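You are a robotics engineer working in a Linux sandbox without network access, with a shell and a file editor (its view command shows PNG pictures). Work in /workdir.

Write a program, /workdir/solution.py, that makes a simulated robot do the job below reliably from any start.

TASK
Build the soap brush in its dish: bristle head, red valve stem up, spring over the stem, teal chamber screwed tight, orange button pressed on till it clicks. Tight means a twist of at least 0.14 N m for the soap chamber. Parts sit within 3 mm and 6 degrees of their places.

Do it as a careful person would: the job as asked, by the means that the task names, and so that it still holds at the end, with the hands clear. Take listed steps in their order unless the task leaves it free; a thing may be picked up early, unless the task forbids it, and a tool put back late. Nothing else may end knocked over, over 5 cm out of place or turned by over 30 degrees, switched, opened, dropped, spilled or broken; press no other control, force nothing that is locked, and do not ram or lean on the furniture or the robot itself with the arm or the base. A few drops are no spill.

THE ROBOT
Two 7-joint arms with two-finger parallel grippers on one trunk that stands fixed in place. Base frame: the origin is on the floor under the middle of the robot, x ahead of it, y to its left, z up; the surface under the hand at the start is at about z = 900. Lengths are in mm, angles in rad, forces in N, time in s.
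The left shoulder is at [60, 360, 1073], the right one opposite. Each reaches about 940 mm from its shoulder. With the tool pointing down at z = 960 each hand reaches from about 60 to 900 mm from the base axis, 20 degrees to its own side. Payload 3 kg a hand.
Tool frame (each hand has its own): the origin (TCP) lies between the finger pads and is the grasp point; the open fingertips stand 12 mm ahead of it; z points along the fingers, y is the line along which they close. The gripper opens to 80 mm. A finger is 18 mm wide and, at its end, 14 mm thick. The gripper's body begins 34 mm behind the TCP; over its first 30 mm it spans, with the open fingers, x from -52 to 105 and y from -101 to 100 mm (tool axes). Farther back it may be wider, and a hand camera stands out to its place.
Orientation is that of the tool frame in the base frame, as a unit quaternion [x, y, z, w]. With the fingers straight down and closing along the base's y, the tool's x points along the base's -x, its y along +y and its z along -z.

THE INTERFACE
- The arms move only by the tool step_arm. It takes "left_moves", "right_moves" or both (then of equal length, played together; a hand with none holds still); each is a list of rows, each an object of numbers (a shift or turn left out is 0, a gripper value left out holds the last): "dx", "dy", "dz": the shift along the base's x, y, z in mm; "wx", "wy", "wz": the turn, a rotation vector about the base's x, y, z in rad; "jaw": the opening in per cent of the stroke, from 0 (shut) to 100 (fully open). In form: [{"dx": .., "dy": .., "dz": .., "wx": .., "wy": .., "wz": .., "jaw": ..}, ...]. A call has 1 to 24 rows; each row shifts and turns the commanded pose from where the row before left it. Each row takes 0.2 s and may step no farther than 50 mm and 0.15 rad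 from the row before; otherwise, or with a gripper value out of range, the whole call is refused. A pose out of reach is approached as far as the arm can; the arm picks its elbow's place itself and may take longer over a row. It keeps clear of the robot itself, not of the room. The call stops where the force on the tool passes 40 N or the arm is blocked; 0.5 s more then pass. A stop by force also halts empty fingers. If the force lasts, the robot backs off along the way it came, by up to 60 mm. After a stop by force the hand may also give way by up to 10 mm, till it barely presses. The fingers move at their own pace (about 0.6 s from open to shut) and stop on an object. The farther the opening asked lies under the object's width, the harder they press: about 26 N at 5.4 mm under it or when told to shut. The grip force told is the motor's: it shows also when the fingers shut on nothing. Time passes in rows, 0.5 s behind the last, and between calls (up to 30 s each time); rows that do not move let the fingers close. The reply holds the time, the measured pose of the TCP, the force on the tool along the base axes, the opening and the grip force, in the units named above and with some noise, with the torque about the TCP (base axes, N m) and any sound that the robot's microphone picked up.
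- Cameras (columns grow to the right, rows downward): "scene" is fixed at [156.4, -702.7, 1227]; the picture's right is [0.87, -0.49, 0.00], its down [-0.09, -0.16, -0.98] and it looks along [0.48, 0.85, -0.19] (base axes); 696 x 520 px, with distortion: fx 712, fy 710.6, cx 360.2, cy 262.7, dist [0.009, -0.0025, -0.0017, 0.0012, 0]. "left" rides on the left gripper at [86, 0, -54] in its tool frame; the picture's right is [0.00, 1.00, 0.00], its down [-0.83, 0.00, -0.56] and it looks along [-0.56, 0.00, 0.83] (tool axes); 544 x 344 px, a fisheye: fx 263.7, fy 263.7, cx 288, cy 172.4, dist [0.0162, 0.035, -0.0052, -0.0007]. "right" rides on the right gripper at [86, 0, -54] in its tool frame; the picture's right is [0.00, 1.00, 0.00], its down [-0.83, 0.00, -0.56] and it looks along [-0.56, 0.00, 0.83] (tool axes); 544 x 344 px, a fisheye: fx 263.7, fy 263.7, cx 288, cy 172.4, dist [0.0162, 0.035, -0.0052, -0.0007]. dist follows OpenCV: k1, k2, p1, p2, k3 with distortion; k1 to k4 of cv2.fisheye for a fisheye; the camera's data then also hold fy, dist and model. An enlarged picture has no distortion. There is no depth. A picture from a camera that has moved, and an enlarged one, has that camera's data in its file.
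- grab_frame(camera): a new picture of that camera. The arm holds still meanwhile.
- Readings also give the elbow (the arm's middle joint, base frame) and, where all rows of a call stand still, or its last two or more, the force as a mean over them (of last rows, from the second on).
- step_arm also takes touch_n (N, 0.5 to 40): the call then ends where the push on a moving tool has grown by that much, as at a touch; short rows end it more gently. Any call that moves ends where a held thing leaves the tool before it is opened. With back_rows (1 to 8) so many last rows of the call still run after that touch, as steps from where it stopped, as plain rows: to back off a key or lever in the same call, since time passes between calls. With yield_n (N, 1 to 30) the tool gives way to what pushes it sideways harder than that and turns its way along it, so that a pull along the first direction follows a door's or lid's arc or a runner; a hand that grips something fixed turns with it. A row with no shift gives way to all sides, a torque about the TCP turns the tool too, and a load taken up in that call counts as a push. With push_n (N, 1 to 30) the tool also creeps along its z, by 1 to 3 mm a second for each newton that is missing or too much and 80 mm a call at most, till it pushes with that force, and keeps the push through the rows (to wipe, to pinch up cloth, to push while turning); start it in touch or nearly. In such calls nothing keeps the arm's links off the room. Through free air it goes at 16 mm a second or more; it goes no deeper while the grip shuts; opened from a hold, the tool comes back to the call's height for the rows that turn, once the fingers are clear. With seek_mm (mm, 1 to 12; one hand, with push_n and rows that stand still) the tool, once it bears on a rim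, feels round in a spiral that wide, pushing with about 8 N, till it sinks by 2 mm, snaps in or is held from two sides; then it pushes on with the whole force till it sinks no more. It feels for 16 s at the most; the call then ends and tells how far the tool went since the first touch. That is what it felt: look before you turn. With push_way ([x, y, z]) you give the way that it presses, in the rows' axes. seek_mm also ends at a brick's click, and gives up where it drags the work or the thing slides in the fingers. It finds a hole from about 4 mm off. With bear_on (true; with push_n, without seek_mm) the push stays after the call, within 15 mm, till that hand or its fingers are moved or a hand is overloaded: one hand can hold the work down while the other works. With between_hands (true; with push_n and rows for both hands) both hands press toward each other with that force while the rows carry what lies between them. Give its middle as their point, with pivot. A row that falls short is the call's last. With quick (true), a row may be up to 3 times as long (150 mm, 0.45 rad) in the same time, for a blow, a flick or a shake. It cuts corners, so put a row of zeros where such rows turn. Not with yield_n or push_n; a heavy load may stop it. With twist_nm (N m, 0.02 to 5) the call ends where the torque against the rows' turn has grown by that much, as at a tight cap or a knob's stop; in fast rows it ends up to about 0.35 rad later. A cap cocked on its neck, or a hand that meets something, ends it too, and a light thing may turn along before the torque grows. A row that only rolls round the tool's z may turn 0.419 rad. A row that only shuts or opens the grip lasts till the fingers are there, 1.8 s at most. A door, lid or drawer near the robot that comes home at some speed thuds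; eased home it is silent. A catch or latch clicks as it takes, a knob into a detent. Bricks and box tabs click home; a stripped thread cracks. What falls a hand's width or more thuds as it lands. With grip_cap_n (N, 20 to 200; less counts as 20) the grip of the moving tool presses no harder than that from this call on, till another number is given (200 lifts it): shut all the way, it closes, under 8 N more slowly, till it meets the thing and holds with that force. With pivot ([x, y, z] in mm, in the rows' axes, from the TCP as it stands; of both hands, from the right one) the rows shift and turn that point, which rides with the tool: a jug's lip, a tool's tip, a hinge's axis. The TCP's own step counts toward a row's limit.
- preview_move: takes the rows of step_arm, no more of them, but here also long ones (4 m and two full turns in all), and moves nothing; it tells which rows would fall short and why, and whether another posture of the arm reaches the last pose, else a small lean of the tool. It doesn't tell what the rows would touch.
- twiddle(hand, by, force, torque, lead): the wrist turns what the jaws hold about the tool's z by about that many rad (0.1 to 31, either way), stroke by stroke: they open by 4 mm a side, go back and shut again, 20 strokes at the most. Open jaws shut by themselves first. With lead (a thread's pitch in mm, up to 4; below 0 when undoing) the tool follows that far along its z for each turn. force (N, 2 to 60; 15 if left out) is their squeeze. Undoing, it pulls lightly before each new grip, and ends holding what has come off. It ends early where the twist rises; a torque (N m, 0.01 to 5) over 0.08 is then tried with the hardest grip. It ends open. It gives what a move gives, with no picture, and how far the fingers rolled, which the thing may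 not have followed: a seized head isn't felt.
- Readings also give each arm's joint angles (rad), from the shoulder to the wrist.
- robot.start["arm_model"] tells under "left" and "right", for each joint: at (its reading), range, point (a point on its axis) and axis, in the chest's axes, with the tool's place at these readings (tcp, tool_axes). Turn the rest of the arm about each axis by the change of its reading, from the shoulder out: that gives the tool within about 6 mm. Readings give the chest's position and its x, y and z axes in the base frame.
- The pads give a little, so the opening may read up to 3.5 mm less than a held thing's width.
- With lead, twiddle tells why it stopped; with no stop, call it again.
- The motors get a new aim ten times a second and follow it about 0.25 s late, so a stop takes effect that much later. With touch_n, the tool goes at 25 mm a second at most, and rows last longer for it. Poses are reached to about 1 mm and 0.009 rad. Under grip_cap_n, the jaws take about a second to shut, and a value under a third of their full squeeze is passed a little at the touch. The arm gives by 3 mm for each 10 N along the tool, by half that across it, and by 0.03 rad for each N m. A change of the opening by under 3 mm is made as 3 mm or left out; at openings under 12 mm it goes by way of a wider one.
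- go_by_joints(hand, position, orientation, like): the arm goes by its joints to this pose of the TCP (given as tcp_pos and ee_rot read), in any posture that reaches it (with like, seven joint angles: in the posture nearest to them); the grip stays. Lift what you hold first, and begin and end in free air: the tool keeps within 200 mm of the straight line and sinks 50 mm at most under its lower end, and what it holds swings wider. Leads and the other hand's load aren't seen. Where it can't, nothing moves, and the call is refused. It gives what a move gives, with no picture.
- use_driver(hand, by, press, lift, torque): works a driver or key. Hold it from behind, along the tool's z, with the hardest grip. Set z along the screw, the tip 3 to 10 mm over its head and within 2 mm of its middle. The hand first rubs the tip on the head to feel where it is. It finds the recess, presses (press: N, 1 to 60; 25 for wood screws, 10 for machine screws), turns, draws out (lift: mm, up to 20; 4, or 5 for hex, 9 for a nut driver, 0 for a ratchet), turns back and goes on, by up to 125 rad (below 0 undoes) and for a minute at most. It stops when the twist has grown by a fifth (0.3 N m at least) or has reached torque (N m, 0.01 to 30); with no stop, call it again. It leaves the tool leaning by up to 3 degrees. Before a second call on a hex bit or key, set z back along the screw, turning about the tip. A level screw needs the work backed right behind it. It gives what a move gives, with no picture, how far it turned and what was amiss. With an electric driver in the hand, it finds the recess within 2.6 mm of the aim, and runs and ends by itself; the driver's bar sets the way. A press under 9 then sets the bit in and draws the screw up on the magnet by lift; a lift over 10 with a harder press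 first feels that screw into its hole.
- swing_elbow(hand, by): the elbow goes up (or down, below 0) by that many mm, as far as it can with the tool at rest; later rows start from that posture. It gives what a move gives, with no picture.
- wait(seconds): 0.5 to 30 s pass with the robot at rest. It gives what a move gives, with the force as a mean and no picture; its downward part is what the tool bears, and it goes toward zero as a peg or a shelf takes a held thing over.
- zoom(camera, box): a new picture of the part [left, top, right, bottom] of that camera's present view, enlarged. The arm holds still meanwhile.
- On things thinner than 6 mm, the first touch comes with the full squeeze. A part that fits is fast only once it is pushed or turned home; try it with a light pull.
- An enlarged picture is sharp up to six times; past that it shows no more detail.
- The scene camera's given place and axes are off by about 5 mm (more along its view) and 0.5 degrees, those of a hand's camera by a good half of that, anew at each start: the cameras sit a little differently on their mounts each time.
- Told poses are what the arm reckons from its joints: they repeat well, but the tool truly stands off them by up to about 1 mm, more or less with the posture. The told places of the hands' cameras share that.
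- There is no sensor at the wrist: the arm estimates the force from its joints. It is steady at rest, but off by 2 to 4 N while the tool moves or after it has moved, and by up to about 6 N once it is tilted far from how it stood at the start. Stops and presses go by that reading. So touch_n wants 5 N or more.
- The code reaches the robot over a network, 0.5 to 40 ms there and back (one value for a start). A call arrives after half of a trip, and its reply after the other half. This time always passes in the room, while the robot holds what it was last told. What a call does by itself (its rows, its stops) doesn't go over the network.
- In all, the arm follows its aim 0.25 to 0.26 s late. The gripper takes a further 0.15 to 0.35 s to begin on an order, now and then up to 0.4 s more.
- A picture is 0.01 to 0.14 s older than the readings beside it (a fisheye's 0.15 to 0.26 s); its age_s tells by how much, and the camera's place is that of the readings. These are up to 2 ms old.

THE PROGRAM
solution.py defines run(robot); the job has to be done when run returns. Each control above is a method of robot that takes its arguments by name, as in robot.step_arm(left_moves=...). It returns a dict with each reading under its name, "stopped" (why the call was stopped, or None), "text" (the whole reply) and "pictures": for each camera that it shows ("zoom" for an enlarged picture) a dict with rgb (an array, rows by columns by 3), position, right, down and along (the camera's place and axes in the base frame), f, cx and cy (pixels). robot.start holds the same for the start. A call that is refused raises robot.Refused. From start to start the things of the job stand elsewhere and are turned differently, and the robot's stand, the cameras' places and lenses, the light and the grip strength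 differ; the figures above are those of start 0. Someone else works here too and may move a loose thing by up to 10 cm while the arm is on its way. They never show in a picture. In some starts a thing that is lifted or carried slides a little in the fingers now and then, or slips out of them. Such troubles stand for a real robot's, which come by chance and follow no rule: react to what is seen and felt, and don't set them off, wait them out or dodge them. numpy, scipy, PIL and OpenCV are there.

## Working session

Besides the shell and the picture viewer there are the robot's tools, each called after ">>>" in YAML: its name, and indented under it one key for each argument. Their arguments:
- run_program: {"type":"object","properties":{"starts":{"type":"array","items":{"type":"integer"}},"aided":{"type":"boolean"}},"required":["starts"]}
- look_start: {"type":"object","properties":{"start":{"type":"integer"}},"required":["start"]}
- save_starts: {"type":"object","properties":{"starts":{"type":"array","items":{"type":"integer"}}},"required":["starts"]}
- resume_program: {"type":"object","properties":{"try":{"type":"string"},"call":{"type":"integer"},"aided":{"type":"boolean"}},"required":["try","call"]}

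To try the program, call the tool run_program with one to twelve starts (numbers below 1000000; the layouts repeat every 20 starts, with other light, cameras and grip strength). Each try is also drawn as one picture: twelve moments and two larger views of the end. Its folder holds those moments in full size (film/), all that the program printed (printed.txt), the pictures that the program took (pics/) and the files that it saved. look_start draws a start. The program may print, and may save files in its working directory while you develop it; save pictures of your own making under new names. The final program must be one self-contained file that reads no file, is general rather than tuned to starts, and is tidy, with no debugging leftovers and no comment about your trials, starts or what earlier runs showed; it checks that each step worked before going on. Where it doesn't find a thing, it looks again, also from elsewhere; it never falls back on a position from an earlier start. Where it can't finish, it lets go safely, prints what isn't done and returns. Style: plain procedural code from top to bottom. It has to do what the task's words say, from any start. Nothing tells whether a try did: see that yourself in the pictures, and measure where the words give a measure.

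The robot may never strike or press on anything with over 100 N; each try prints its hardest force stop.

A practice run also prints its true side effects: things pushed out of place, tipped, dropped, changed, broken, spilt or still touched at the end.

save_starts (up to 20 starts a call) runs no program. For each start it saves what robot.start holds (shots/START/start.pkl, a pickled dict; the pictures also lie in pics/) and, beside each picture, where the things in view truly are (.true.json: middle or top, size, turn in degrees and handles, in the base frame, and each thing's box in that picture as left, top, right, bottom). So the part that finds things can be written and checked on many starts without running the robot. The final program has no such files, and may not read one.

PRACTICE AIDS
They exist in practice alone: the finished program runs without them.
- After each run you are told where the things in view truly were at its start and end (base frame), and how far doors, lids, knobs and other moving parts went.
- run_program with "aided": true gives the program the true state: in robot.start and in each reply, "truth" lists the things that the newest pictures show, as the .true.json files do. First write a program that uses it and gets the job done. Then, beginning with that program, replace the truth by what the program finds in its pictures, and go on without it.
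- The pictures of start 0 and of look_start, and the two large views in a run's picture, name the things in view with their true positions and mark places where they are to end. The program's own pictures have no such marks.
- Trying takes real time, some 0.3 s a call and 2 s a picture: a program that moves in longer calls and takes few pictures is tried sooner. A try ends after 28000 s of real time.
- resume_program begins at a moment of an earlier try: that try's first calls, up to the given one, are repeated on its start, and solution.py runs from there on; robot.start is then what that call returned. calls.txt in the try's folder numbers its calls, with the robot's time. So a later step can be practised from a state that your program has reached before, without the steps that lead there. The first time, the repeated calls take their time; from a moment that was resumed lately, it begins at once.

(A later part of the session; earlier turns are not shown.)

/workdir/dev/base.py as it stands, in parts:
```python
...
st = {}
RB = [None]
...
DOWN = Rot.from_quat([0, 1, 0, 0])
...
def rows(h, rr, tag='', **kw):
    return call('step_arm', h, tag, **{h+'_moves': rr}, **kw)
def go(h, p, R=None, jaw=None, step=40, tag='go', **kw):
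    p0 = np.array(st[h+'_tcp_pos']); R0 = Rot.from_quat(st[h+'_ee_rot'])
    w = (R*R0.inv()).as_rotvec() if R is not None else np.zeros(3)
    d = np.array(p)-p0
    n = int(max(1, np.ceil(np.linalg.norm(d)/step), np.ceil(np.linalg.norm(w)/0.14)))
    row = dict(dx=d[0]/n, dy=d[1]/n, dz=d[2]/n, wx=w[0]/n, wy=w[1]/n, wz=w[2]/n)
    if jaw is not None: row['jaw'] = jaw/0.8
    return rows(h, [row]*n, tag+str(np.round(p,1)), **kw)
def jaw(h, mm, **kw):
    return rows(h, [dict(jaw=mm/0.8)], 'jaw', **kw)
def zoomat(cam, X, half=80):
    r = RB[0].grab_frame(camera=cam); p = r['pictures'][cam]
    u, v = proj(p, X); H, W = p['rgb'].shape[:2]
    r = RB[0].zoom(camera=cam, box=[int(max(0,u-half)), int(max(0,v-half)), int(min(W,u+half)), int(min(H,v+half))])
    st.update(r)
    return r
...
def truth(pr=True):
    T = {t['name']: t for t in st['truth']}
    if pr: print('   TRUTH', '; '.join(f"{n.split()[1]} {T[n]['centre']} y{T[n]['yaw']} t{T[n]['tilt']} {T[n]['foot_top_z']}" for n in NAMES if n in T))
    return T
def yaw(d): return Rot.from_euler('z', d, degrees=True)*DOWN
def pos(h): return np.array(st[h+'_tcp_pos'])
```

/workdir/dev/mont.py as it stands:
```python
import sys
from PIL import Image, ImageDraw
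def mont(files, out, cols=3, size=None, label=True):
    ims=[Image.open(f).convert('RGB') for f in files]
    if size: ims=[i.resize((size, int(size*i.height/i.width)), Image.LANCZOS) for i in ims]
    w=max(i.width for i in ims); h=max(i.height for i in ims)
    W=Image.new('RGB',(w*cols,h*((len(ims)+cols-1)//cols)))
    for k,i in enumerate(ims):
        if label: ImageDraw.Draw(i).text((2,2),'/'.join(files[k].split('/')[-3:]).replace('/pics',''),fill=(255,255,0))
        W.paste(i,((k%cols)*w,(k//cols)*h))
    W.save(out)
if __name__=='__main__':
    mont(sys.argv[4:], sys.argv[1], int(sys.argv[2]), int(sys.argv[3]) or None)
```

```bash
cd /workdir; cat runs/007_start1/printed.txt | sed -e "s/\[\"stopped.*//" -e 's/step_arm //' -e 's/None \[\]//' | cut -c1-230 | sed 's/  */ /g'
```

```text
 TRUTH dish [438.0, 63.0, 908.0] y129.0 t0 [900.0, 916.0]; head [438.0, 62.0, 928.0] y-57.0 t0 [904.0, 951.0]; valve [437.0, 62.0, 961.0] y-168.0 t0 [939.0, 983.0]; spring [436.0, 63.0, 969.0] y-67.0 t0 [957.0, 981.0]; chamber [
t 181.1 [434.4, 64.2, 973.8] [ -0.46 -0.3 144.61] F [2.6, -0.1, 1.9] T [-0.05, 0.12, 0.25] o 50.8 24.7 
 [('dish', [438.0, 63.0], 129.0), ('head', [435.0, 64.0], -57.0), ('chamber', [435.0, 64.0], -159.0)] rel -102.0
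jaw t 182.2 [434.0, 64.4, 972.5] [ -0.46 -0.3 144.61] F [0.7, 0.8, -1.1] T [-0.08, 0.17, 0.2] o 69.9 0.1 
t 183.0 [434.0, 64.2, 974.6] [ -0.46 -0.3 144.61] F [1.4, -0.3, -1.1] T [-0.01, 0.23, 0.16] o 69.9 0.0 
t 185.5 [433.7, 64.4, 974.6] [-0.34 0. 14.14] F [1.6, 2.4, -0.3] T [-0.31, 0.17, -0.04] o 69.9 0.1 
go[437 62 973] t 186.2 [436.9, 61.6, 972.2] [ 0.12 0.12 19.92] F [1.6, 0.5, -1.6] T [-0.19, 0.2, -0.05] o 69.9 0.0 
go[437 62 973] t 186.9 [437.1, 61.6, 973.7] [ 0.12 0.12 19.81] F [2.0, 1.4, -1.1] T [-0.21, 0.24, -0.13] o 69.9 0.2 
jaw t 188.7 [437.2, 61.5, 973.8] [ 0.12 0.12 19.81] F [2.0, 1.4, -1.1] T [-0.21, 0.25, -0.12] o 51.6 24.8 
t 189.8 [438.0, 61.2, 973.1] [ 0. -0.35 19.81] F [-2.8, 3.9, 26.4] T [0.02, 0.33, -0.1] o 51.6 24.8 
 [('dish', [438.0, 63.0], 129.0), ('head', [439.0, 61.0], -55.0), ('chamber', [439.0, 61.0], -157.0)] rel -102.0
turn 0.04 t 191.2 [439.7, 61.3, 973.1] [ 0. -0.69 11.14] F [0.5, 4.6, 31.5] T [-0.07, 0.16, 0.22] o 51.6 24.8 
[0.22, (191.2, 0.22), (192.2, 0.01), (192.2, 0.01), (193.2, 0.0), (193.2, 0.0), (194.2, -0.01), (194.2, -0.01), (195.2, -0.01)]
 [('dish', [438.0, 62.0], 128.0), ('head', [440.0, 61.0], -64.0), ('chamber', [440.0, 61.0], -166.0)] rel -102.0
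turn 0.04 t 196.6 [439.6, 60.5, 972.9] [-0.11 -0.8 1.83] F [1.0, 3.2, 29.5] T [-0.04, 0.14, 0.05] o 51.6 24.9 
[0.05, (196.6, 0.05), (197.6, -0.05), (197.6, -0.05), (198.6, -0.05), (198.6, -0.05), (199.7, -0.06), (199.7, -0.06), (200.7, -0.06)]
 [('dish', [438.0, 62.0], 127.0), ('head', [440.0, 60.0], -73.0), ('chamber', [440.0, 60.0], -175.0)] rel -102.0
turn 0.1 t 201.8 [439.5, 60.6, 972.9] [ -0.11 -0.92 -15.4 ] F [0.9, 0.8, 29.3] T [0.05, 0.35, 0.28] o 51.6 25.3 
[0.28, (201.8, 0.28), (202.9, 0.17), (202.9, 0.17), (203.9, 0.15), (203.9, 0.15), (204.9, 0.16), (204.9, 0.16), (205.9, 0.13)]
 [('dish', [439.0, 62.0], 127.0), ('head', [441.0, 60.0], -91.0), ('chamber', [441.0, 60.0], 167.0)] rel -102.0
turn 0.1 t 207.1 [439.9, 60.4, 972.9] [ 0. -1.05 -32.41] F [1.1, 4.5, 28.7] T [-0.05, 0.2, 0.29] o 51.3 24.7 
[0.29, (207.1, 0.29), (208.1, 0.14), (208.1, 0.14), (209.1, 0.13), (209.1, 0.13), (210.2, 0.13), (210.2, 0.13), (211.2, 0.12)]
 [('dish', [439.0, 62.0], 126.0), ('head', [441.0, 60.0], -108.0), ('chamber', [441.0, 60.0], 150.0)] rel -102.0
turn 0.15 t 212.3 [440.3, 60.6, 972.7] [ -0.24 -0.96 -58.15] F [0.7, 2.8, 29.2] T [-0.18, 0.39, 0.27] o 51.3 24.9 
[0.27, (212.3, 0.27), (213.3, 0.17), (213.3, 0.17), (214.4, 0.18), (214.4, 0.18), (215.4, 0.17), (215.4, 0.17), (216.4, 0.17)]
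 [('dish', [439.0, 62.0], 126.0), ('head', [441.0, 60.0], -133.0), ('chamber', [441.0, 60.0], 125.0)] rel -102.0
turn 0.15 t 217.6 [440.0, 59.9, 972.8] [ -0.13 -0.75 -84. ] F [1.9, 0.7, 30.4] T [-0.27, 0.58, 0.17] o 51.3 25.1 
[0.17, (217.6, 0.17), (218.6, -0.01), (218.6, -0.01), (219.6, -0.02), (219.6, -0.02), (220.7, -0.02), (220.7, -0.02), (221.7, -0.02)]
 [('dish', [439.0, 61.0], 125.0), ('head', [441.0, 60.0], -159.0), ('chamber', [441.0, 60.0], 99.0)] rel -102.0
turn 0.3 t 222.7 [439.3, 59.4, 972.9] [ -0.28 -0.83 -118.5 ] F [1.4, -0.6, 28.4] T [-0.42, 0.29, 0.2] o 51.3 25.0 
[0.2, (222.7, 0.2), (223.7, 0.1), (223.7, 0.1), (224.7, 0.09), (224.7, 0.09), (225.7, 0.1), (225.7, 0.1), (226.8, 0.09)]
 [('dish', [439.0, 62.0], 125.0), ('head', [440.0, 60.0], 166.0), ('chamber', [440.0, 60.0], 64.0)] rel -102.0
turn 0.3 t 227.8 [439.4, 59.8, 972.9] [ 0.31 -0.31 -153.18] F [1.1, 0.8, 29.1] T [-0.01, 0.47, 0.33] o 51.3 24.4 
[0.33, (227.8, 0.33), (228.9, 0.24), (228.9, 0.24), (229.9, 0.25), (229.9, 0.25), (230.9, 0.24), (230.9, 0.24), (231.9, 0.24)]
 [('dish', [439.0, 62.0], 124.0), ('head', [440.0, 59.0], 132.0), ('chamber', [440.0, 60.0], 30.0)] rel -102.0
```

```bash
cd /workdir; cat > dev/e2.py <<'EOF'
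def run(robot):
    RB[0] = robot; st.update(robot.start)
    h = 'left'
    def q(rr, **kw):
        r = robot.step_arm(**{h+'_moves': rr}, **kw); st.update(r); return r
    def regrip(push):
        q([dict()]*5, push_n=1); q([dict(jaw=87)]); q([dict(dz=1)])
        y = np.degrees((Rot.from_quat(st[h+'_ee_rot'])*DOWN.inv()).as_rotvec()[2])
        if y > 90: y -= 360
        n = int((40-y)/20)+1
        q([dict(wz=np.radians(40-y)/n)]*n)
        go(h, [438, 62, 973], yaw(40)); go(h, [438, 62, 973], yaw(40))
        if push: q([dict(jaw=0)])
    for push in (30, 0):
        for th in (0.12, 0.16, 0.2, 0.24, 0.28, 0.33, 0.4):
            regrip(push)
            out = []
            for rep in range(10):
                if push:
                    q([dict()]*4, push_n=push, bear_on=True)
                    r = q([dict(wz=-0.04)]*4, push_n=push, twist_nm=th, bear_on=True)
                else:
                    r = q([dict(wz=-0.04)]*4, twist_nm=th)
                out.append(r['stopped'][15] if r['stopped'] else '-')
            print('RES', push, th, ''.join(out))
EOF
cat dev/base.py dev/e2.py > solution.py
```

```text
(no output)
```

>>> resume_program:
  try: "runs/006_start1"
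  call: 241

```text
start 1: the program ran to its end; ended at 536 s after 301 calls; force stops 0; side effects: sb chamber is still touched; picture: runs/008_start1/film.png
truly, at the start (base frame, mm): brush dish middle [434.0, 64.0, 908.0], turned 136.0 degrees; bristle head middle [352.0, 139.0, 923.0], turned -10.0 degrees; brush valve middle [528.0, 94.0, 922.0], turned -121.0 degrees; valve spring middle [609.0, 5.0, 912.0], turned -18.0 degrees; soap chamber middle [539.0, -137.0, 926.0], turned -112.0 degrees; push button middle [510.0, -23.0, 912.0], turned 55.0 degrees; kitchen scale tare button middle [584.0, 118.0, 919.0], slid to -0.0 (shut 0.0, open 2.0); kitchen scale middle [601.0, 219.0, 909.0], turned -42.0 degrees; kitchen roll middle [750.0, 424.0, 1024.0], turned -45.0 degrees; dish cloth middle [755.0, 16.0, 904.0], its own corners [[621.0, 16.0, 903.0], [755.0, -118.0, 904.0], [886.0, 18.0, 903.0], [755.0, 146.0, 903.0]], 100% lying open; mug of coffee middle [902.0, -138.0, 947.0], turned -75.0 degrees; milk jug middle [799.0, 269.0, 950.0], turned -135.0 degrees
truly, at the end (base frame, mm): brush dish middle [485.0, 58.0, 908.0], turned 73.0 degrees; bristle head middle [488.0, 58.0, 928.0], turned -107.0 degrees; brush valve middle [489.0, 58.0, 961.0], turned 151.0 degrees; valve spring middle [489.0, 58.0, 969.0], turned -105.0 degrees; soap chamber middle [488.0, 58.0, 965.0], turned 151.0 degrees; push button middle [510.0, -23.0, 912.0], turned 55.0 degrees; kitchen scale tare button middle [584.0, 118.0, 919.0], slid to -0.0 (shut 0.0, open 2.0); kitchen scale middle [601.0, 219.0, 909.0], turned -42.0 degrees; dish cloth middle [755.0, 16.0, 904.0], its own corners [[621.0, 16.0, 903.0], [755.0, -118.0, 904.0], [886.0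, 18.0, 903.0], [755.0, 146.0, 903.0]], 100% lying open; blender speed dial middle [861.0, 111.0, 985.0], turned to 0.0 degrees (shut 0.0, open 120.0); milk jug middle [799.0, 269.0, 950.0], turned -135.0 degrees
truly, parts that move: kitchen scale tare button slides from 0 (shut) to 2 (open) mm: -0 at the start, -0 to -0 on the way, -0 at the end; blender speed dial turns from 0 (shut) to 120 (open) degrees: 0 at the start, 0 to 0 on the way, 0 at the end
-0.05, 0.09] o 69.9 0.2 None []
RES 30 0.28 4333333222
go[438  62 973] t 334.4 [437.6, 62.2, 973.3] [ 0.12 -0.12 39.62] F [1.5, 1.0, -1.8] T [-0.07, 0.18, 0.13] o 69.9 0.0 None []
go[438  62 973] t 335.1 [437.8, 62.1, 973.1] [ 0.12  0.35 40.13] F [1.9, 0.7, -1.7] T [-0.16, 0.29, 0.17] o 69.9 0.0 None []
RES 30 0.33 33-3-22333
go[438  62 973] t 366.8 [438.7, 62.4, 972.8] [ 0.35  0.   39.77] F [2.1, 0.1, -2.3] T [-0.21, 0.33, 0.18] o 69.9 0.2 None []
go[438  62 973] t 367.6 [437.4, 62.3, 973.2] [-0.23 -0.12 39.77] F [0.6, -0.8, -0.8] T [-0.09, 0.21, 0.08] o 69.9 0.4 None []
RES 30 0.4 -4-3--44--
go[438  62 973] t 405.6 [438.0, 62.8, 973.9] [-0.23  0.   39.77] F [0.9, 1.4, -0.8] T [-0.22, 0.26, 0.08] o 70.2 0.2 None []
go[438  62 973] t 406.3 [438.0, 62.3, 973.1] [-0.23 -0.12 39.62] F [0.4, 0.9, -0.3] T [-0.28, 0.17, 0.1] o 70.2 0.3 None []
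RES 0 0.12 -----4----
go[438  62 973] t 424.6 [438.0, 62.0, 972.3] [ 0.    0.12 39.77] F [1.3, 2.0, -1.4] T [-0.17, 0.24, 0.25] o 70.2 0.1 None []
go[438  62 973] t 425.3 [438.1, 62.0, 973.3] [ 0.    0.12 39.77] F [1.8, 1.5, -0.6] T [-0.15, 0.27, 0.28] o 69.9 0.2 None []
RES 0 0.16 ----------
go[438  62 973] t 444.8 [437.4, 61.8, 972.9] [-0.23 -0.12 39.99] F [1.0, 0.1, -1.2] T [-0.06, 0.18, 0.26] o 69.9 0.1 None []
go[438  62 973] t 445.5 [438.5, 62.4, 972.9] [ 0.47  0.   39.88] F [1.3, -0.7, -0.8] T [0.0, 0.18, 0.3] o 69.9 0.1 None []
RES 0 0.2 ----------
go[438  62 973] t 464.2 [438.0, 62.1, 972.3] [-0.12  0.12 39.88] F [0.2, 0.5, -1.4] T [-0.12, 0.23, -0.01] o 69.9 0.0 None []
go[438  62 973] t 464.9 [438.1, 62.3, 973.3] [-0.12  0.   39.77] F [0.8, 1.2, -1.3] T [-0.18, 0.26, 0.0] o 69.9 0.0 None []
RES 0 0.24 ----------
go[438  62 973] t 484.1 [438.5, 62.2, 973.0] [-0.23  0.35 39.62] F [0.0, 2.1, -0.9] T [-0.31, 0.22, 0.21] o 69.9 0.0 None []
go[438  62 973] t 484.8 [438.3, 62.1, 973.0] [-0.23 -0.23 40.24] F [0.1, 1.4, -1.1] T [-0.15, 0.22, 0.22] o 69.9 0.1 None []
RES 0 0.28 ----------
go[438  62 973] t 503.1 [437.3, 61.7, 971.8] [-0.12  0.12 39.77] F [0.2, 0.0, -1.0] T [-0.03, -0.03, 0.16] o 69.9 0.1 None []
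go[438  62 973] t 503.8 [438.5, 62.4, 973.3] [-0.12  0.23 39.77] F [0.6, 0.6, -1.3] T [-0.15, 0.01, 0.2] o 69.9 0.0 None []
RES 0 0.33 ----------
go[438  62 973] t 522.1 [439.1, 61.6, 974.1] [-0.23  0.   39.88] F [1.3, -0.2, -1.5] T [-0.01, 0.19, 0.0] o 69.9 0.1 None []
go[438  62 973] t 522.8 [437.6, 61.7, 972.8] [ 0.35  0.   39.77] F [1.2, 0.1, -1.8] T [-0.08, 0.18, 0.04] o 69.9 0.1 None []
RES 0 0.4 ----------
```

```bash
cd /workdir; grep RES runs/008_start1/printed.txt
```

```text
RES 30 0.12 3222222222
RES 30 0.16 2222222222
RES 30 0.2 4222222222
RES 30 0.24 3223222222
RES 30 0.28 4333333222
RES 30 0.33 33-3-22333
RES 30 0.4 -4-3--44--
RES 0 0.12 -----4----
RES 0 0.16 ----------
RES 0 0.2 ----------
RES 0 0.24 ----------
RES 0 0.28 ----------
RES 0 0.33 ----------
RES 0 0.4 ----------
```

```bash
cd /workdir; cat > dev/e2.py <<'EOF'
def run(robot):
    RB[0] = robot; st.update(robot.start)
    h = 'left'
    rows(h, [dict()]*5, push_n=1); jaw(h, 75); rows(h, [dict(dz=40)]*2)
    rows(h, [dict(wz=0.4)]*9); go(h, pos(h), yaw(0))
    zoomat(h, pos(h)-[0,0,75]); zoomat('scene', pos(h)-[0,0,85], 58); T = truth()
    D = np.array(T['soap chamber']['centre']); c = np.array(T['push button']['centre'])
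    R = yaw(45)
    go(h, [c[0], c[1], 1050], R, jaw=60); go(h, [c[0], c[1], 960], R); zoomat(h, c)
    go(h, [c[0], c[1], 916], R, step=10); jaw(h, 0); zoomat(h, c); truth()
    go(h, [c[0], c[1], 1040], R); zoomat(h, pos(h)); zoomat('scene', pos(h), 58); truth()
    go(h, [D[0], D[1], 1040], R); go(h, [D[0], D[1], 1020], R); zoomat(h, pos(h)-[0,0,15]); zoomat('scene', pos(h)-[0,0,15], 58); truth()
    go(h, [D[0], D[1], 990], R, step=2, touch_n=6); zoomat(h, pos(h)-[0,0,15]); zoomat('scene', pos(h)-[0,0,15], 58); truth()
    for f in (5, 10, 15, 20, 25, 30):
        rows(h, [dict()]*5, f'push {f}', push_n=f); st.update(robot.grab_frame(camera='scene')); truth()
    print(st['text'])
    rows(h, [dict()]*5, push_n=1); jaw(h, 60); rows(h, [dict(dz=25)]*2); zoomat(h, pos(h)-[0,0,60]); zoomat('scene', pos(h)-[0,0,70], 58); truth()
EOF
cat dev/base.py dev/e2.py > solution.py
```

```text
(no output)
```

>>> resume_program:
  try: "runs/006_start1"
  call: 241
  aided: true

```text
start 1: the program ran to its end; ended at 212 s after 52 calls; force stops 1, the hardest at 48 N; side effects: none; picture: runs/009_start1/film.png
truly, at the start (base frame, mm): brush dish middle [434.0, 64.0, 908.0], turned 136.0 degrees; bristle head middle [352.0, 139.0, 923.0], turned -10.0 degrees; brush valve middle [528.0, 94.0, 922.0], turned -121.0 degrees; valve spring middle [609.0, 5.0, 912.0], turned -18.0 degrees; soap chamber middle [539.0, -137.0, 926.0], turned -112.0 degrees; push button middle [510.0, -23.0, 912.0], turned 55.0 degrees; kitchen scale tare button middle [584.0, 118.0, 919.0], slid to -0.0 (shut 0.0, open 2.0); kitchen scale middle [601.0, 219.0, 909.0], turned -42.0 degrees; kitchen roll middle [750.0, 424.0, 1024.0], turned -45.0 degrees; dish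 cloth middle [755.0, 16.0, 904.0], its own corners [[621.0, 16.0, 903.0], [755.0, -118.0, 904.0], [886.0, 18.0, 903.0], [755.0, 146.0, 903.0]], 100% lying open; mug of coffee middle [902.0, -138.0, 947.0], turned -75.0 degrees; milk jug middle [799.0, 269.0, 950.0], turned -135.0 degrees
truly, at the end (base frame, mm): brush dish middle [438.0, 63.0, 908.0], turned 129.0 degrees; bristle head middle [436.0, 62.0, 928.0], turned -55.0 degrees; brush valve middle [437.0, 63.0, 961.0], turned -167.0 degrees; valve spring middle [435.0, 63.0, 969.0], turned -69.0 degrees; soap chamber middle [436.0, 62.0, 965.0], turned -157.0 degrees; push button middle [510.0, -23.0, 912.0], turned 55.0 degrees; kitchen scale tare button middle [584.0, 118.0, 919.0], slid to -0.0 (shut 0.0, open 2.0); kitchen scale middle [601.0, 219.0, 909.0], turned -42.0 degrees; dish cloth middle [755.0, 16.0, 904.0], its own corners [[621.0, 16.0, 903.0], [755.0, -118.0, 904.0], [886.0, 18.0, 903.0], [755.0, 146.0, 903.0]], 100% lying open; blender speed dial middle [861.0, 111.0, 985.0], turned to 0.0 degrees (shut 0.0, open 120.0); milk jug middle [799.0, 269.0, 950.0], turned -135.0 degrees
truly, parts that move: kitchen scale tare button slides from 0 (shut) to 2 (open) mm: -0 at the start, -0 to -0 on the way, -0 at the end; blender speed dial turns from 0 (shut) to 120 (open) degrees: 0 at the start, 0 to 0 on the way, 0 at the end; dial turns from 0 (shut) to 355 (open) degrees: 0 at the start, 0 to 0 on the way, 0 at the end
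y-55.0 t0 [905.0, 951.0]; valve [437.0, 62.0, 961.0] y-168.0 t0 [939.0, 983.0]; spring [436.0, 63.0, 969.0] y-69.0 t0 [957.0, 981.0]; chamber [437.0, 62.0, 965.0] y-157.0 t0 [939.0, 991.0]; button [510.0, -23.0, 912.0] y55.0 t0 [900.0, 923.0]
push 20 t 205.0 [436.7, 61.9, 1002.6] [-0.12 -0.12 44.92] F [0.2, 1.2, 19.4] T [0.17, 0.32, 0.25] o 0.0 15.6 None ['stops so far: 1, the hardest at 48 N']
   TRUTH dish [438.0, 63.0, 908.0] y129.0 t0 [900.0, 916.0]; head [437.0, 62.0, 928.0] y-55.0 t0 [905.0, 951.0]; valve [437.0, 62.0, 961.0] y-168.0 t0 [939.0, 983.0]; spring [436.0, 62.0, 969.0] y-69.0 t0 [957.0, 981.0]; chamber [437.0, 62.0, 965.0] y-157.0 t0 [939.0, 991.0]; button [510.0, -23.0, 912.0] y55.0 t0 [900.0, 923.0]
push 25 t 206.5 [437.0, 61.9, 1002.6] [-0.12 -0.12 44.92] F [0.7, 0.5, 23.6] T [0.14, 0.37, 0.27] o 0.0 15.7 None ['stops so far: 1, the hardest at 48 N']
   TRUTH dish [438.0, 63.0, 908.0] y129.0 t0 [900.0, 916.0]; head [437.0, 61.0, 928.0] y-55.0 t0 [905.0, 951.0]; valve [437.0, 62.0, 961.0] y-168.0 t0 [939.0, 983.0]; spring [436.0, 62.0, 969.0] y-69.0 t0 [957.0, 981.0]; chamber [437.0, 61.0, 965.0] y-157.0 t0 [939.0, 991.0]; button [510.0, -23.0, 912.0] y55.0 t0 [900.0, 923.0]
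push 30 t 208.0 [437.4, 61.5, 1002.4] [-0.12 -0.12 44.92] F [-0.8, 1.5, 31.2] T [0.18, 0.42, 0.25] o 0.0 15.7 None ['stops so far: 1, the hardest at 48 N']
   TRUTH dish [438.0, 63.0, 908.0] y129.0 t0 [900.0, 916.0]; head [438.0, 61.0, 928.0] y-55.0 t0 [904.0, 951.0]; valve [438.0, 61.0, 961.0] y-168.0 t0 [938.0, 983.0]; spring [437.0, 62.0, 969.0] y-69.0 t0 [956.0, 981.0]; chamber [438.0, 61.0, 965.0] y-157.0 t0 [938.0, 991.0]; button [510.0, -23.0, 912.0] y55.0 t0 [900.0, 923.0]
taken
step_arm t 209.6 [436.2, 62.4, 1003.0] [ 0.    0.12 44.92] F [3.0, -0.4, 0.8] T [-0.01, 0.32, 0.21] o 0.0 15.6 None ['stops so far: 1, the hardest at 48 N']
jaw t 211.4 [435.9, 63.0, 1002.0] [-0.12  0.12 44.92] F [1.4, 0.6, -2.5] T [-0.12, 0.2, 0.25] o 60.2 0.1 None ['stops so far: 1, the hardest at 48 N']
step_arm t 212.4 [435.3, 63.5, 1052.2] [-0.12  0.12 44.92] F [1.2, 1.3, -1.3] T [-0.16, 0.27, 0.19] o 60.2 0.2 None ['stops so far: 1, the hardest at 48 N']
   TRUTH dish [438.0, 63.0, 908.0] y129.0 t0 [900.0, 916.0]; head [436.0, 62.0, 928.0] y-55.0 t0 [905.0, 951.0]; valve [437.0, 63.0, 961.0] y-167.0 t0 [939.0, 983.0]; spring [435.0, 63.0, 969.0] y-69.0 t0 [957.0, 981.0]; chamber [436.0, 62.0, 965.0] y-157.0 t0 [939.0, 991.0]; button [510.0, -23.0, 912.0] y55.0 t0 [900.0, 923.0]
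```

```bash
cd /workdir; sed -e 's/stopped in row.*/STOP/' -e 's/TRUTH dish.*chamber/chamber/' runs/009_start1/printed.txt | cut -c1-220 | grep -v '^left\|^right\|^chest'; python3 dev/mont.py /tmp/a.png 4 400 $(ls runs/009_start1/pics/*zoom*.png | tail -12)
```

```text
step_arm t 181.1 [434.4, 64.2, 973.8] [ -0.46  -0.3  144.61] F [2.6, -0.1, 1.9] T [-0.05, 0.12, 0.25] o 50.8 24.7 None []
jaw t 182.0 [434.0, 64.4, 972.5] [ -0.46  -0.3  144.61] F [0.5, 0.9, -0.5] T [-0.08, 0.18, 0.25] o 74.8 0.1 None []
step_arm t 182.9 [433.3, 64.2, 1052.8] [ -0.46  -0.3  144.61] F [2.1, 0.1, -0.5] T [-0.12, 0.26, 0.05] o 74.8 0.0 None []
step_arm t 185.4 [433.6, 64.4, 1052.6] [-0.34  0.11 -8.95] F [1.2, 1.9, -0.6] T [-0.17, 0.26, -0.01] o 74.8 0.1 None []
go[ 433.6   64.4 1052.6] t 186.3 [433.5, 64.3, 1052.7] [ 0.23 -0.23 -0.11] F [1.5, 1.9, -0.8] T [-0.28, 0.26, -0.01] o 74.8 0.0 None []
   chamber [436.0, 63.0, 965.0] y-157.0 t0 [939.0, 991.0]; button [510.0, -23.0, 912.0] y55.0 t0 [900.0, 923.0]
go[ 510.  -23. 1050.] t 188.1 [510.6, -23.3, 1049.6] [-0.24  0.24 45.03] F [1.2, 0.8, -1.2] T [-0.19, 0.2, 0.21] o 59.7 0.0 None []
go[510. -23. 960.] t 189.2 [510.1, -23.0, 959.6] [ 0.   -0.24 44.92] F [0.5, 1.2, -0.3] T [-0.18, 0.23, 0.22] o 59.7 0.1 None []
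go[510. -23. 916.] t 190.7 [511.2, -22.1, 947.8] [ 5.06  1.29 45.04] F [2.5, -0.2, -1.4] T [0.05, 0.31, 0.2] o 59.7 0.1 STOP
jaw t 192.0 [510.4, -22.0, 948.0] [ 4.    1.06 45.05] F [2.0, 1.3, 0.1] T [-0.16, 0.18, 0.1] o 0.0 15.6 None ['stops so far: 1, the hardest at 48 N']
   chamber [436.0, 63.0, 965.0] y-157.0 t0 [939.0, 991.0]; button [510.0, -23.0, 912.0] y55.0 t0 [900.0, 923.0]
go[ 510.  -23. 1040.] t 193.1 [510.2, -22.8, 1040.3] [ 0.12 -0.12 45.03] F [1.4, 1.7, -0.4] T [-0.25, 0.31, 0.05] o 0.0 15.7 None ['stops so far: 1, the hardest at 48 N']
   chamber [436.0, 63.0, 965.0] y-157.0 t0 [939.0, 991.0]; button [510.0, -23.0, 912.0] y55.0 t0 [900.0, 923.0]
go[ 436.   63. 1040.] t 195.1 [437.4, 62.3, 1039.0] [ 0.24 -0.12 45.03] F [2.5, 1.3, -1.2] T [-0.16, 0.25, 0.08] o 0.0 15.8 None ['stops so far: 1, the hardest at 48 N']
go[ 436.   63. 1020.] t 195.9 [435.8, 62.9, 1020.3] [ 0.    0.24 45.03] F [0.5, 0.9, -1.2] T [-0.13, -0.01, 0.02] o 0.0 15.6 None ['stops so far: 1, the hardest at 48 N']
   chamber [436.0, 63.0, 965.0] y-157.0 t0 [939.0, 991.0]; button [510.0, -23.0, 912.0] y55.0 t0 [900.0, 923.0]
go[436.  63. 990.] t 198.7 [436.1, 62.9, 1003.2] [-0.12  0.24 44.92] F [1.8, 0.2, -0.1] T [-0.02, 0.19, 0.2] o 0.0 15.6 STOP
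   chamber [436.0, 63.0, 965.0] y-157.0 t0 [939.0, 991.0]; button [510.0, -23.0, 912.0] y55.0 t0 [900.0, 923.0]
push 5 t 200.3 [436.4, 62.8, 1003.0] [ 0.12  0.12 44.92] F [1.1, 0.8, 4.6] T [0.03, 0.26, 0.19] o 0.0 15.6 None ['stops so far: 1, the hardest at 48 N']
   chamber [436.0, 63.0, 965.0] y-157.0 t0 [939.0, 991.0]; button [510.0, -23.0, 912.0] y55.0 t0 [900.0, 923.0]
push 10 t 201.9 [436.5, 62.5, 1002.9] [ 0.    0.   44.92] F [0.0, 0.3, 8.1] T [0.14, 0.3, 0.22] o 0.0 15.5 None ['stops so far: 1, the hardest at 48 N']
   chamber [436.0, 62.0, 965.0] y-157.0 t0 [939.0, 991.0]; button [510.0, -23.0, 912.0] y55.0 t0 [900.0, 923.0]
push 15 t 203.4 [436.6, 62.3, 1002.7] [ 0.    0.   44.92] F [-0.4, 0.2, 15.2] T [0.1, 0.34, 0.26] o 0.0 15.6 None ['stops so far: 1, the hardest at 48 N']
   chamber [437.0, 62.0, 965.0] y-157.0 t0 [939.0, 991.0]; button [510.0, -23.0, 912.0] y55.0 t0 [900.0, 923.0]
push 20 t 205.0 [436.7, 61.9, 1002.6] [-0.12 -0.12 44.92] F [0.2, 1.2, 19.4] T [0.17, 0.32, 0.25] o 0.0 15.6 None ['stops so far: 1, the hardest at 48 N']
   chamber [437.0, 62.0, 965.0] y-157.0 t0 [939.0, 991.0]; button [510.0, -23.0, 912.0] y55.0 t0 [900.0, 923.0]
push 25 t 206.5 [437.0, 61.9, 1002.6] [-0.12 -0.12 44.92] F [0.7, 0.5, 23.6] T [0.14, 0.37, 0.27] o 0.0 15.7 None ['stops so far: 1, the hardest at 48 N']
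   chamber [437.0, 61.0, 965.0] y-157.0 t0 [939.0, 991.0]; button [510.0, -23.0, 912.0] y55.0 t0 [900.0, 923.0]
push 30 t 208.0 [437.4, 61.5, 1002.4] [-0.12 -0.12 44.92] F [-0.8, 1.5, 31.2] T [0.18, 0.42, 0.25] o 0.0 15.7 None ['stops so far: 1, the hardest at 48 N']
   chamber [438.0, 61.0, 965.0] y-157.0 t0 [938.0, 991.0]; button [510.0, -23.0, 912.0] y55.0 t0 [900.0, 923.0]
taken
step_arm t 209.6 [436.2, 62.4, 1003.0] [ 0.    0.12 44.92] F [3.0, -0.4, 0.8] T [-0.01, 0.32, 0.21] o 0.0 15.6 None ['stops so far: 1, the hardest at 48 N']
jaw t 211.4 [435.9, 63.0, 1002.0] [-0.12  0.12 44.92] F [1.4, 0.6, -2.5] T [-0.12, 0.2, 0.25] o 60.2 0.1 None ['stops so far: 1, the hardest at 48 N']
step_arm t 212.4 [435.3, 63.5, 1052.2] [-0.12  0.12 44.92] F [1.2, 1.3, -1.3] T [-0.16, 0.27, 0.19] o 60.2 0.2 None ['stops so far: 1, the hardest at 48 N']
   chamber [436.0, 62.0, 965.0] y-157.0 t0 [939.0, 991.0]; button [510.0, -23.0, 912.0] y55.0 t0 [900.0, 923.0]
```

View /tmp/a.png

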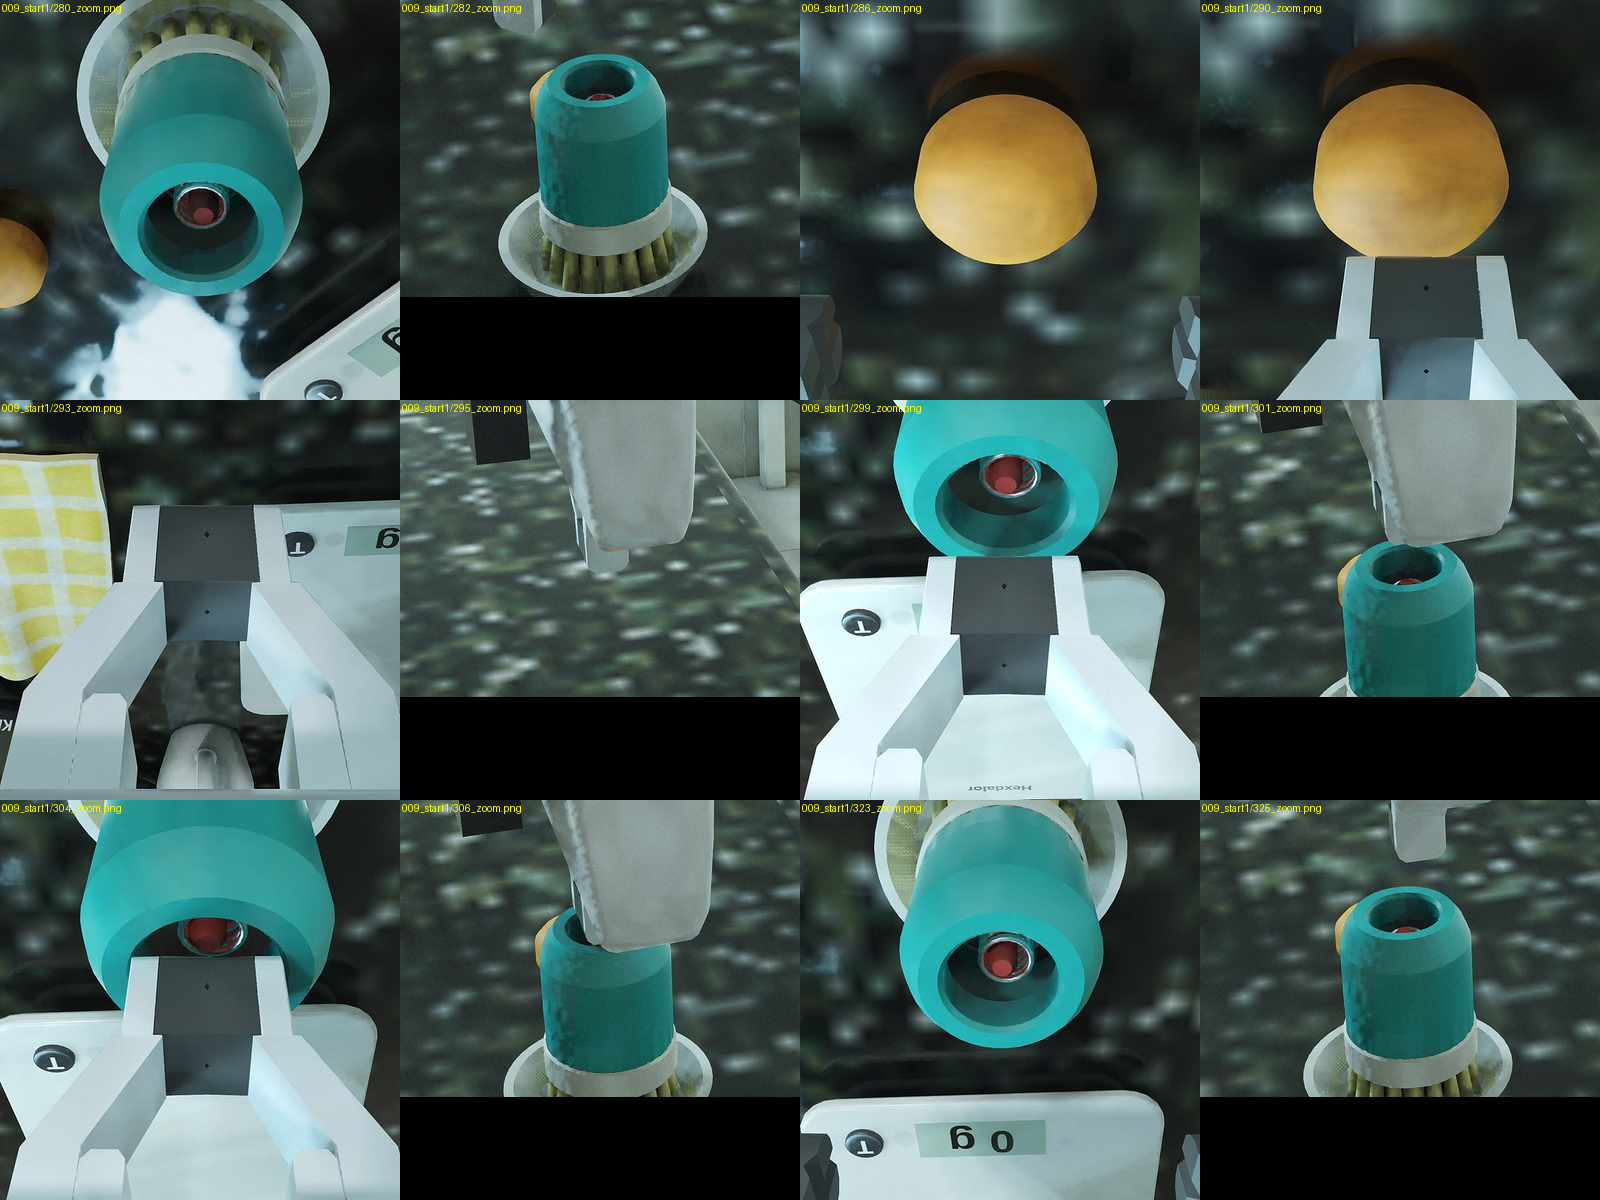

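```bash
cd /workdir; sed -i 's/R = yaw(45)/R = yaw(-45)/' dev/e2.py; cat dev/base.py dev/e2.py > solution.py
```

```text
(no output)
```

>>> resume_program:
  try: "runs/006_start1"
  call: 241
  aided: true

```text
start 1: the program ran to its end; ended at 212 s after 52 calls; force stops 1, the hardest at 40 N; side effects: none; picture: runs/010_start1/film.png
truly, at the start (base frame, mm): brush dish middle [434.0, 64.0, 908.0], turned 136.0 degrees; bristle head middle [352.0, 139.0, 923.0], turned -10.0 degrees; brush valve middle [528.0, 94.0, 922.0], turned -121.0 degrees; valve spring middle [609.0, 5.0, 912.0], turned -18.0 degrees; soap chamber middle [539.0, -137.0, 926.0], turned -112.0 degrees; push button middle [510.0, -23.0, 912.0], turned 55.0 degrees; kitchen scale tare button middle [584.0, 118.0, 919.0], slid to -0.0 (shut 0.0, open 2.0); kitchen scale middle [601.0, 219.0, 909.0], turned -42.0 degrees; kitchen roll middle [750.0, 424.0, 1024.0], turned -45.0 degrees; dish cloth middle [755.0, 16.0, 904.0], its own corners [[621.0, 16.0, 903.0], [755.0, -118.0, 904.0], [886.0, 18.0, 903.0], [755.0, 146.0, 903.0]], 100% lying open; mug of coffee middle [902.0, -138.0, 947.0], turned -75.0 degrees; milk jug middle [799.0, 269.0, 950.0], turned -135.0 degrees
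truly, at the end (base frame, mm): brush dish middle [438.0, 63.0, 908.0], turned 129.0 degrees; bristle head middle [438.0, 63.0, 928.0], turned -54.0 degrees; brush valve middle [438.0, 64.0, 961.0], turned -162.0 degrees; valve spring middle [439.0, 64.0, 969.0], turned -60.0 degrees; soap chamber middle [438.0, 63.0, 965.0], turned -156.0 degrees; push button middle [511.0, -22.0, 912.0], turned 54.0 degrees; kitchen scale tare button middle [584.0, 118.0, 919.0], slid to -0.0 (shut 0.0, open 2.0); kitchen scale middle [601.0, 219.0, 909.0], turned -42.0 degrees; dish cloth middle [755.0, 16.0, 904.0], its own corners [[621.0, 16.0, 903.0], [755.0, -118.0, 904.0], [886.0, 18.0, 903.0], [755.0, 146.0, 903.0]], 100% lying open; blender speed dial middle [861.0, 111.0, 985.0], turned to 0.0 degrees (shut 0.0, open 120.0); milk jug middle [799.0, 269.0, 950.0], turned -135.0 degrees
truly, parts that move: kitchen scale tare button slides from 0 (shut) to 2 (open) mm: -0 at the start, -0 to -0 on the way, -0 at the end; blender speed dial turns from 0 (shut) to 120 (open) degrees: 0 at the start, 0 to 0 on the way, 0 at the end; dial turns from 0 (shut) to 355 (open) degrees: 0 at the start, 0 to 0 on the way, 0 at the end
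, 951.0]; valve [437.0, 63.0, 961.0] y-162.0 t0 [939.0, 983.0]; spring [437.0, 63.0, 969.0] y-60.0 t0 [957.0, 981.0]; chamber [437.0, 63.0, 965.0] y-156.0 t0 [939.0, 991.0]; button [511.0, -22.0, 912.0] y54.0 t0 [900.0, 923.0]
push 20 t 205.1 [438.8, 61.4, 1002.4] [  0.24  -0.47 -44.92] F [-1.7, 1.0, 19.4] T [0.1, 0.02, 0.16] o 0.0 15.7 None ['stops so far: 1, the hardest at 40 N']
   TRUTH dish [438.0, 63.0, 908.0] y129.0 t0 [900.0, 916.0]; head [437.0, 62.0, 928.0] y-54.0 t0 [904.0, 951.0]; valve [437.0, 63.0, 961.0] y-162.0 t0 [939.0, 983.0]; spring [437.0, 63.0, 969.0] y-60.0 t0 [957.0, 981.0]; chamber [437.0, 62.0, 965.0] y-156.0 t0 [939.0, 991.0]; button [511.0, -22.0, 912.0] y54.0 t0 [900.0, 923.0]
push 25 t 206.6 [438.9, 61.2, 1002.3] [  0.24  -0.71 -44.92] F [-0.5, 1.3, 24.9] T [0.1, 0.07, 0.13] o 0.0 15.9 None ['stops so far: 1, the hardest at 40 N']
   TRUTH dish [438.0, 63.0, 908.0] y129.0 t0 [900.0, 916.0]; head [438.0, 62.0, 928.0] y-54.0 t0 [904.0, 951.0]; valve [438.0, 63.0, 961.0] y-162.0 t0 [939.0, 983.0]; spring [437.0, 63.0, 969.0] y-60.0 t0 [957.0, 981.0]; chamber [438.0, 62.0, 965.0] y-156.0 t0 [938.0, 991.0]; button [511.0, -22.0, 912.0] y54.0 t0 [900.0, 923.0]
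push 30 t 208.1 [439.6, 60.3, 1002.5] [  0.35  -0.82 -44.92] F [-1.7, 2.1, 32.0] T [0.18, 0.1, 0.12] o 0.0 15.9 None ['stops so far: 1, the hardest at 40 N']
   TRUTH dish [438.0, 62.0, 908.0] y129.0 t0 [900.0, 916.0]; head [438.0, 62.0, 928.0] y-54.0 t0 [904.0, 951.0]; valve [438.0, 62.0, 961.0] y-162.0 t0 [938.0, 983.0]; spring [438.0, 62.0, 969.0] y-60.0 t0 [956.0, 981.0]; chamber [438.0, 62.0, 965.0] y-156.0 t0 [938.0, 991.0]; button [511.0, -22.0, 912.0] y54.0 t0 [900.0, 923.0]
taken
step_arm t 209.7 [437.8, 62.0, 1003.0] [  0.12   0.   -45.03] F [1.7, 0.3, 1.7] T [-0.02, 0.21, 0.11] o 0.0 15.7 None ['stops so far: 1, the hardest at 40 N']
jaw t 210.8 [437.7, 62.3, 1003.1] [  0.    -0.12 -45.03] F [1.4, 1.5, 1.9] T [-0.09, 0.25, 0.11] o 59.7 0.0 None ['stops so far: 1, the hardest at 40 N']
step_arm t 211.7 [437.2, 62.5, 1052.3] [  0.12  -0.24 -45.03] F [0.8, 2.0, -1.3] T [-0.28, 0.17, 0.12] o 59.9 0.1 None ['stops so far: 1, the hardest at 40 N']
   TRUTH dish [438.0, 63.0, 908.0] y129.0 t0 [900.0, 916.0]; head [438.0, 63.0, 928.0] y-54.0 t0 [905.0, 951.0]; valve [438.0, 64.0, 961.0] y-162.0 t0 [939.0, 983.0]; spring [439.0, 64.0, 969.0] y-60.0 t0 [957.0, 981.0]; chamber [438.0, 63.0, 965.0] y-156.0 t0 [939.0, 991.0]; button [511.0, -22.0, 912.0] y54.0 t0 [900.0, 923.0]
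```

```bash
cd /workdir; sed -e 's/stopped in row.*/STOP/' -e 's/TRUTH dish.*chamber/chamber/' runs/010_start1/printed.txt | cut -c1-220 | grep -v '^left\|^right\|^chest' | tail -n +8; python3 dev/mont.py /tmp/a.png 5 300 $(ls runs/010_start1/pics/*zoom*.png | tail -10)
```

```text
go[510. -23. 960.] t 189.6 [510.3, -22.7, 960.0] [  0.    -0.35 -45.03] F [1.2, 0.8, -1.8] T [-0.21, 0.21, 0.17] o 59.7 0.1 None []
go[510. -23. 916.] t 191.3 [508.8, -22.3, 933.7] [  2.7    4.94 -44.68] F [1.1, 0.5, -0.8] T [-0.19, 0.12, -0.01] o 59.7 0.1 STOP
jaw t 192.8 [509.8, -22.5, 935.8] [  1.88   3.88 -44.69] F [0.4, 1.8, 4.2] T [-0.39, 0.11, -0.01] o 0.0 15.6 None ['stops so far: 1, the hardest at 40 N']
   chamber [437.0, 63.0, 965.0] y-156.0 t0 [939.0, 991.0]; button [511.0, -23.0, 912.0] y54.0 t0 [900.0, 923.0]
go[ 510.  -23. 1040.] t 194.0 [510.1, -23.8, 1039.0] [  0.24  -0.24 -45.18] F [1.5, 0.3, -1.2] T [-0.08, 0.15, 0.06] o 0.0 15.7 None ['stops so far: 1, the hardest at 40 N']
   chamber [437.0, 63.0, 965.0] y-156.0 t0 [939.0, 991.0]; button [511.0, -22.0, 912.0] y54.0 t0 [900.0, 923.0]
go[ 437.   63. 1040.] t 195.2 [436.4, 64.0, 1039.3] [ -0.35   0.   -44.67] F [2.4, 1.7, -1.6] T [-0.11, 0.35, 0.08] o 0.0 15.4 None ['stops so far: 1, the hardest at 40 N']
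go[ 437.   63. 1020.] t 195.9 [436.7, 62.2, 1020.3] [  0.12   0.35 -45.28] F [1.1, 0.8, 0.3] T [-0.12, 0.02, 0.05] o 0.0 15.7 None ['stops so far: 1, the hardest at 40 N']
   chamber [437.0, 63.0, 965.0] y-156.0 t0 [939.0, 991.0]; button [511.0, -22.0, 912.0] y54.0 t0 [900.0, 923.0]
go[437.  63. 990.] t 198.9 [438.1, 62.3, 1002.9] [  0.24   0.   -44.92] F [0.1, -0.1, -0.5] T [0.03, -0.02, 0.11] o 0.0 15.7 STOP
   chamber [437.0, 63.0, 965.0] y-156.0 t0 [939.0, 991.0]; button [511.0, -22.0, 912.0] y54.0 t0 [900.0, 923.0]
push 5 t 200.5 [437.8, 62.2, 1002.8] [  0.24  -0.24 -44.92] F [0.5, 0.5, 5.0] T [0.04, -0.03, 0.13] o 0.0 15.5 None ['stops so far: 1, the hardest at 40 N']
   chamber [437.0, 63.0, 965.0] y-156.0 t0 [939.0, 991.0]; button [511.0, -22.0, 912.0] y54.0 t0 [900.0, 923.0]
push 10 t 202.0 [438.4, 61.8, 1002.7] [  0.24  -0.24 -44.92] F [-1.0, 0.6, 10.4] T [0.14, -0.04, 0.16] o 0.0 15.6 None ['stops so far: 1, the hardest at 40 N']
   chamber [437.0, 63.0, 965.0] y-156.0 t0 [939.0, 991.0]; button [511.0, -22.0, 912.0] y54.0 t0 [900.0, 923.0]
push 15 t 203.5 [438.2, 61.7, 1002.7] [  0.35  -0.35 -44.92] F [-0.6, 0.9, 14.8] T [0.12, -0.04, 0.19] o 0.0 15.6 None ['stops so far: 1, the hardest at 40 N']
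   chamber [437.0, 63.0, 965.0] y-156.0 t0 [939.0, 991.0]; button [511.0, -22.0, 912.0] y54.0 t0 [900.0, 923.0]
push 20 t 205.1 [438.8, 61.4, 1002.4] [  0.24  -0.47 -44.92] F [-1.7, 1.0, 19.4] T [0.1, 0.02, 0.16] o 0.0 15.7 None ['stops so far: 1, the hardest at 40 N']
   chamber [437.0, 62.0, 965.0] y-156.0 t0 [939.0, 991.0]; button [511.0, -22.0, 912.0] y54.0 t0 [900.0, 923.0]
push 25 t 206.6 [438.9, 61.2, 1002.3] [  0.24  -0.71 -44.92] F [-0.5, 1.3, 24.9] T [0.1, 0.07, 0.13] o 0.0 15.9 None ['stops so far: 1, the hardest at 40 N']
   chamber [438.0, 62.0, 965.0] y-156.0 t0 [938.0, 991.0]; button [511.0, -22.0, 912.0] y54.0 t0 [900.0, 923.0]
push 30 t 208.1 [439.6, 60.3, 1002.5] [  0.35  -0.82 -44.92] F [-1.7, 2.1, 32.0] T [0.18, 0.1, 0.12] o 0.0 15.9 None ['stops so far: 1, the hardest at 40 N']
   chamber [438.0, 62.0, 965.0] y-156.0 t0 [938.0, 991.0]; button [511.0, -22.0, 912.0] y54.0 t0 [900.0, 923.0]
taken
step_arm t 209.7 [437.8, 62.0, 1003.0] [  0.12   0.   -45.03] F [1.7, 0.3, 1.7] T [-0.02, 0.21, 0.11] o 0.0 15.7 None ['stops so far: 1, the hardest at 40 N']
jaw t 210.8 [437.7, 62.3, 1003.1] [  0.    -0.12 -45.03] F [1.4, 1.5, 1.9] T [-0.09, 0.25, 0.11] o 59.7 0.0 None ['stops so far: 1, the hardest at 40 N']
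step_arm t 211.7 [437.2, 62.5, 1052.3] [  0.12  -0.24 -45.03] F [0.8, 2.0, -1.3] T [-0.28, 0.17, 0.12] o 59.9 0.1 None ['stops so far: 1, the hardest at 40 N']
   chamber [438.0, 63.0, 965.0] y-156.0 t0 [939.0, 991.0]; button [511.0, -22.0, 912.0] y54.0 t0 [900.0, 923.0]
```

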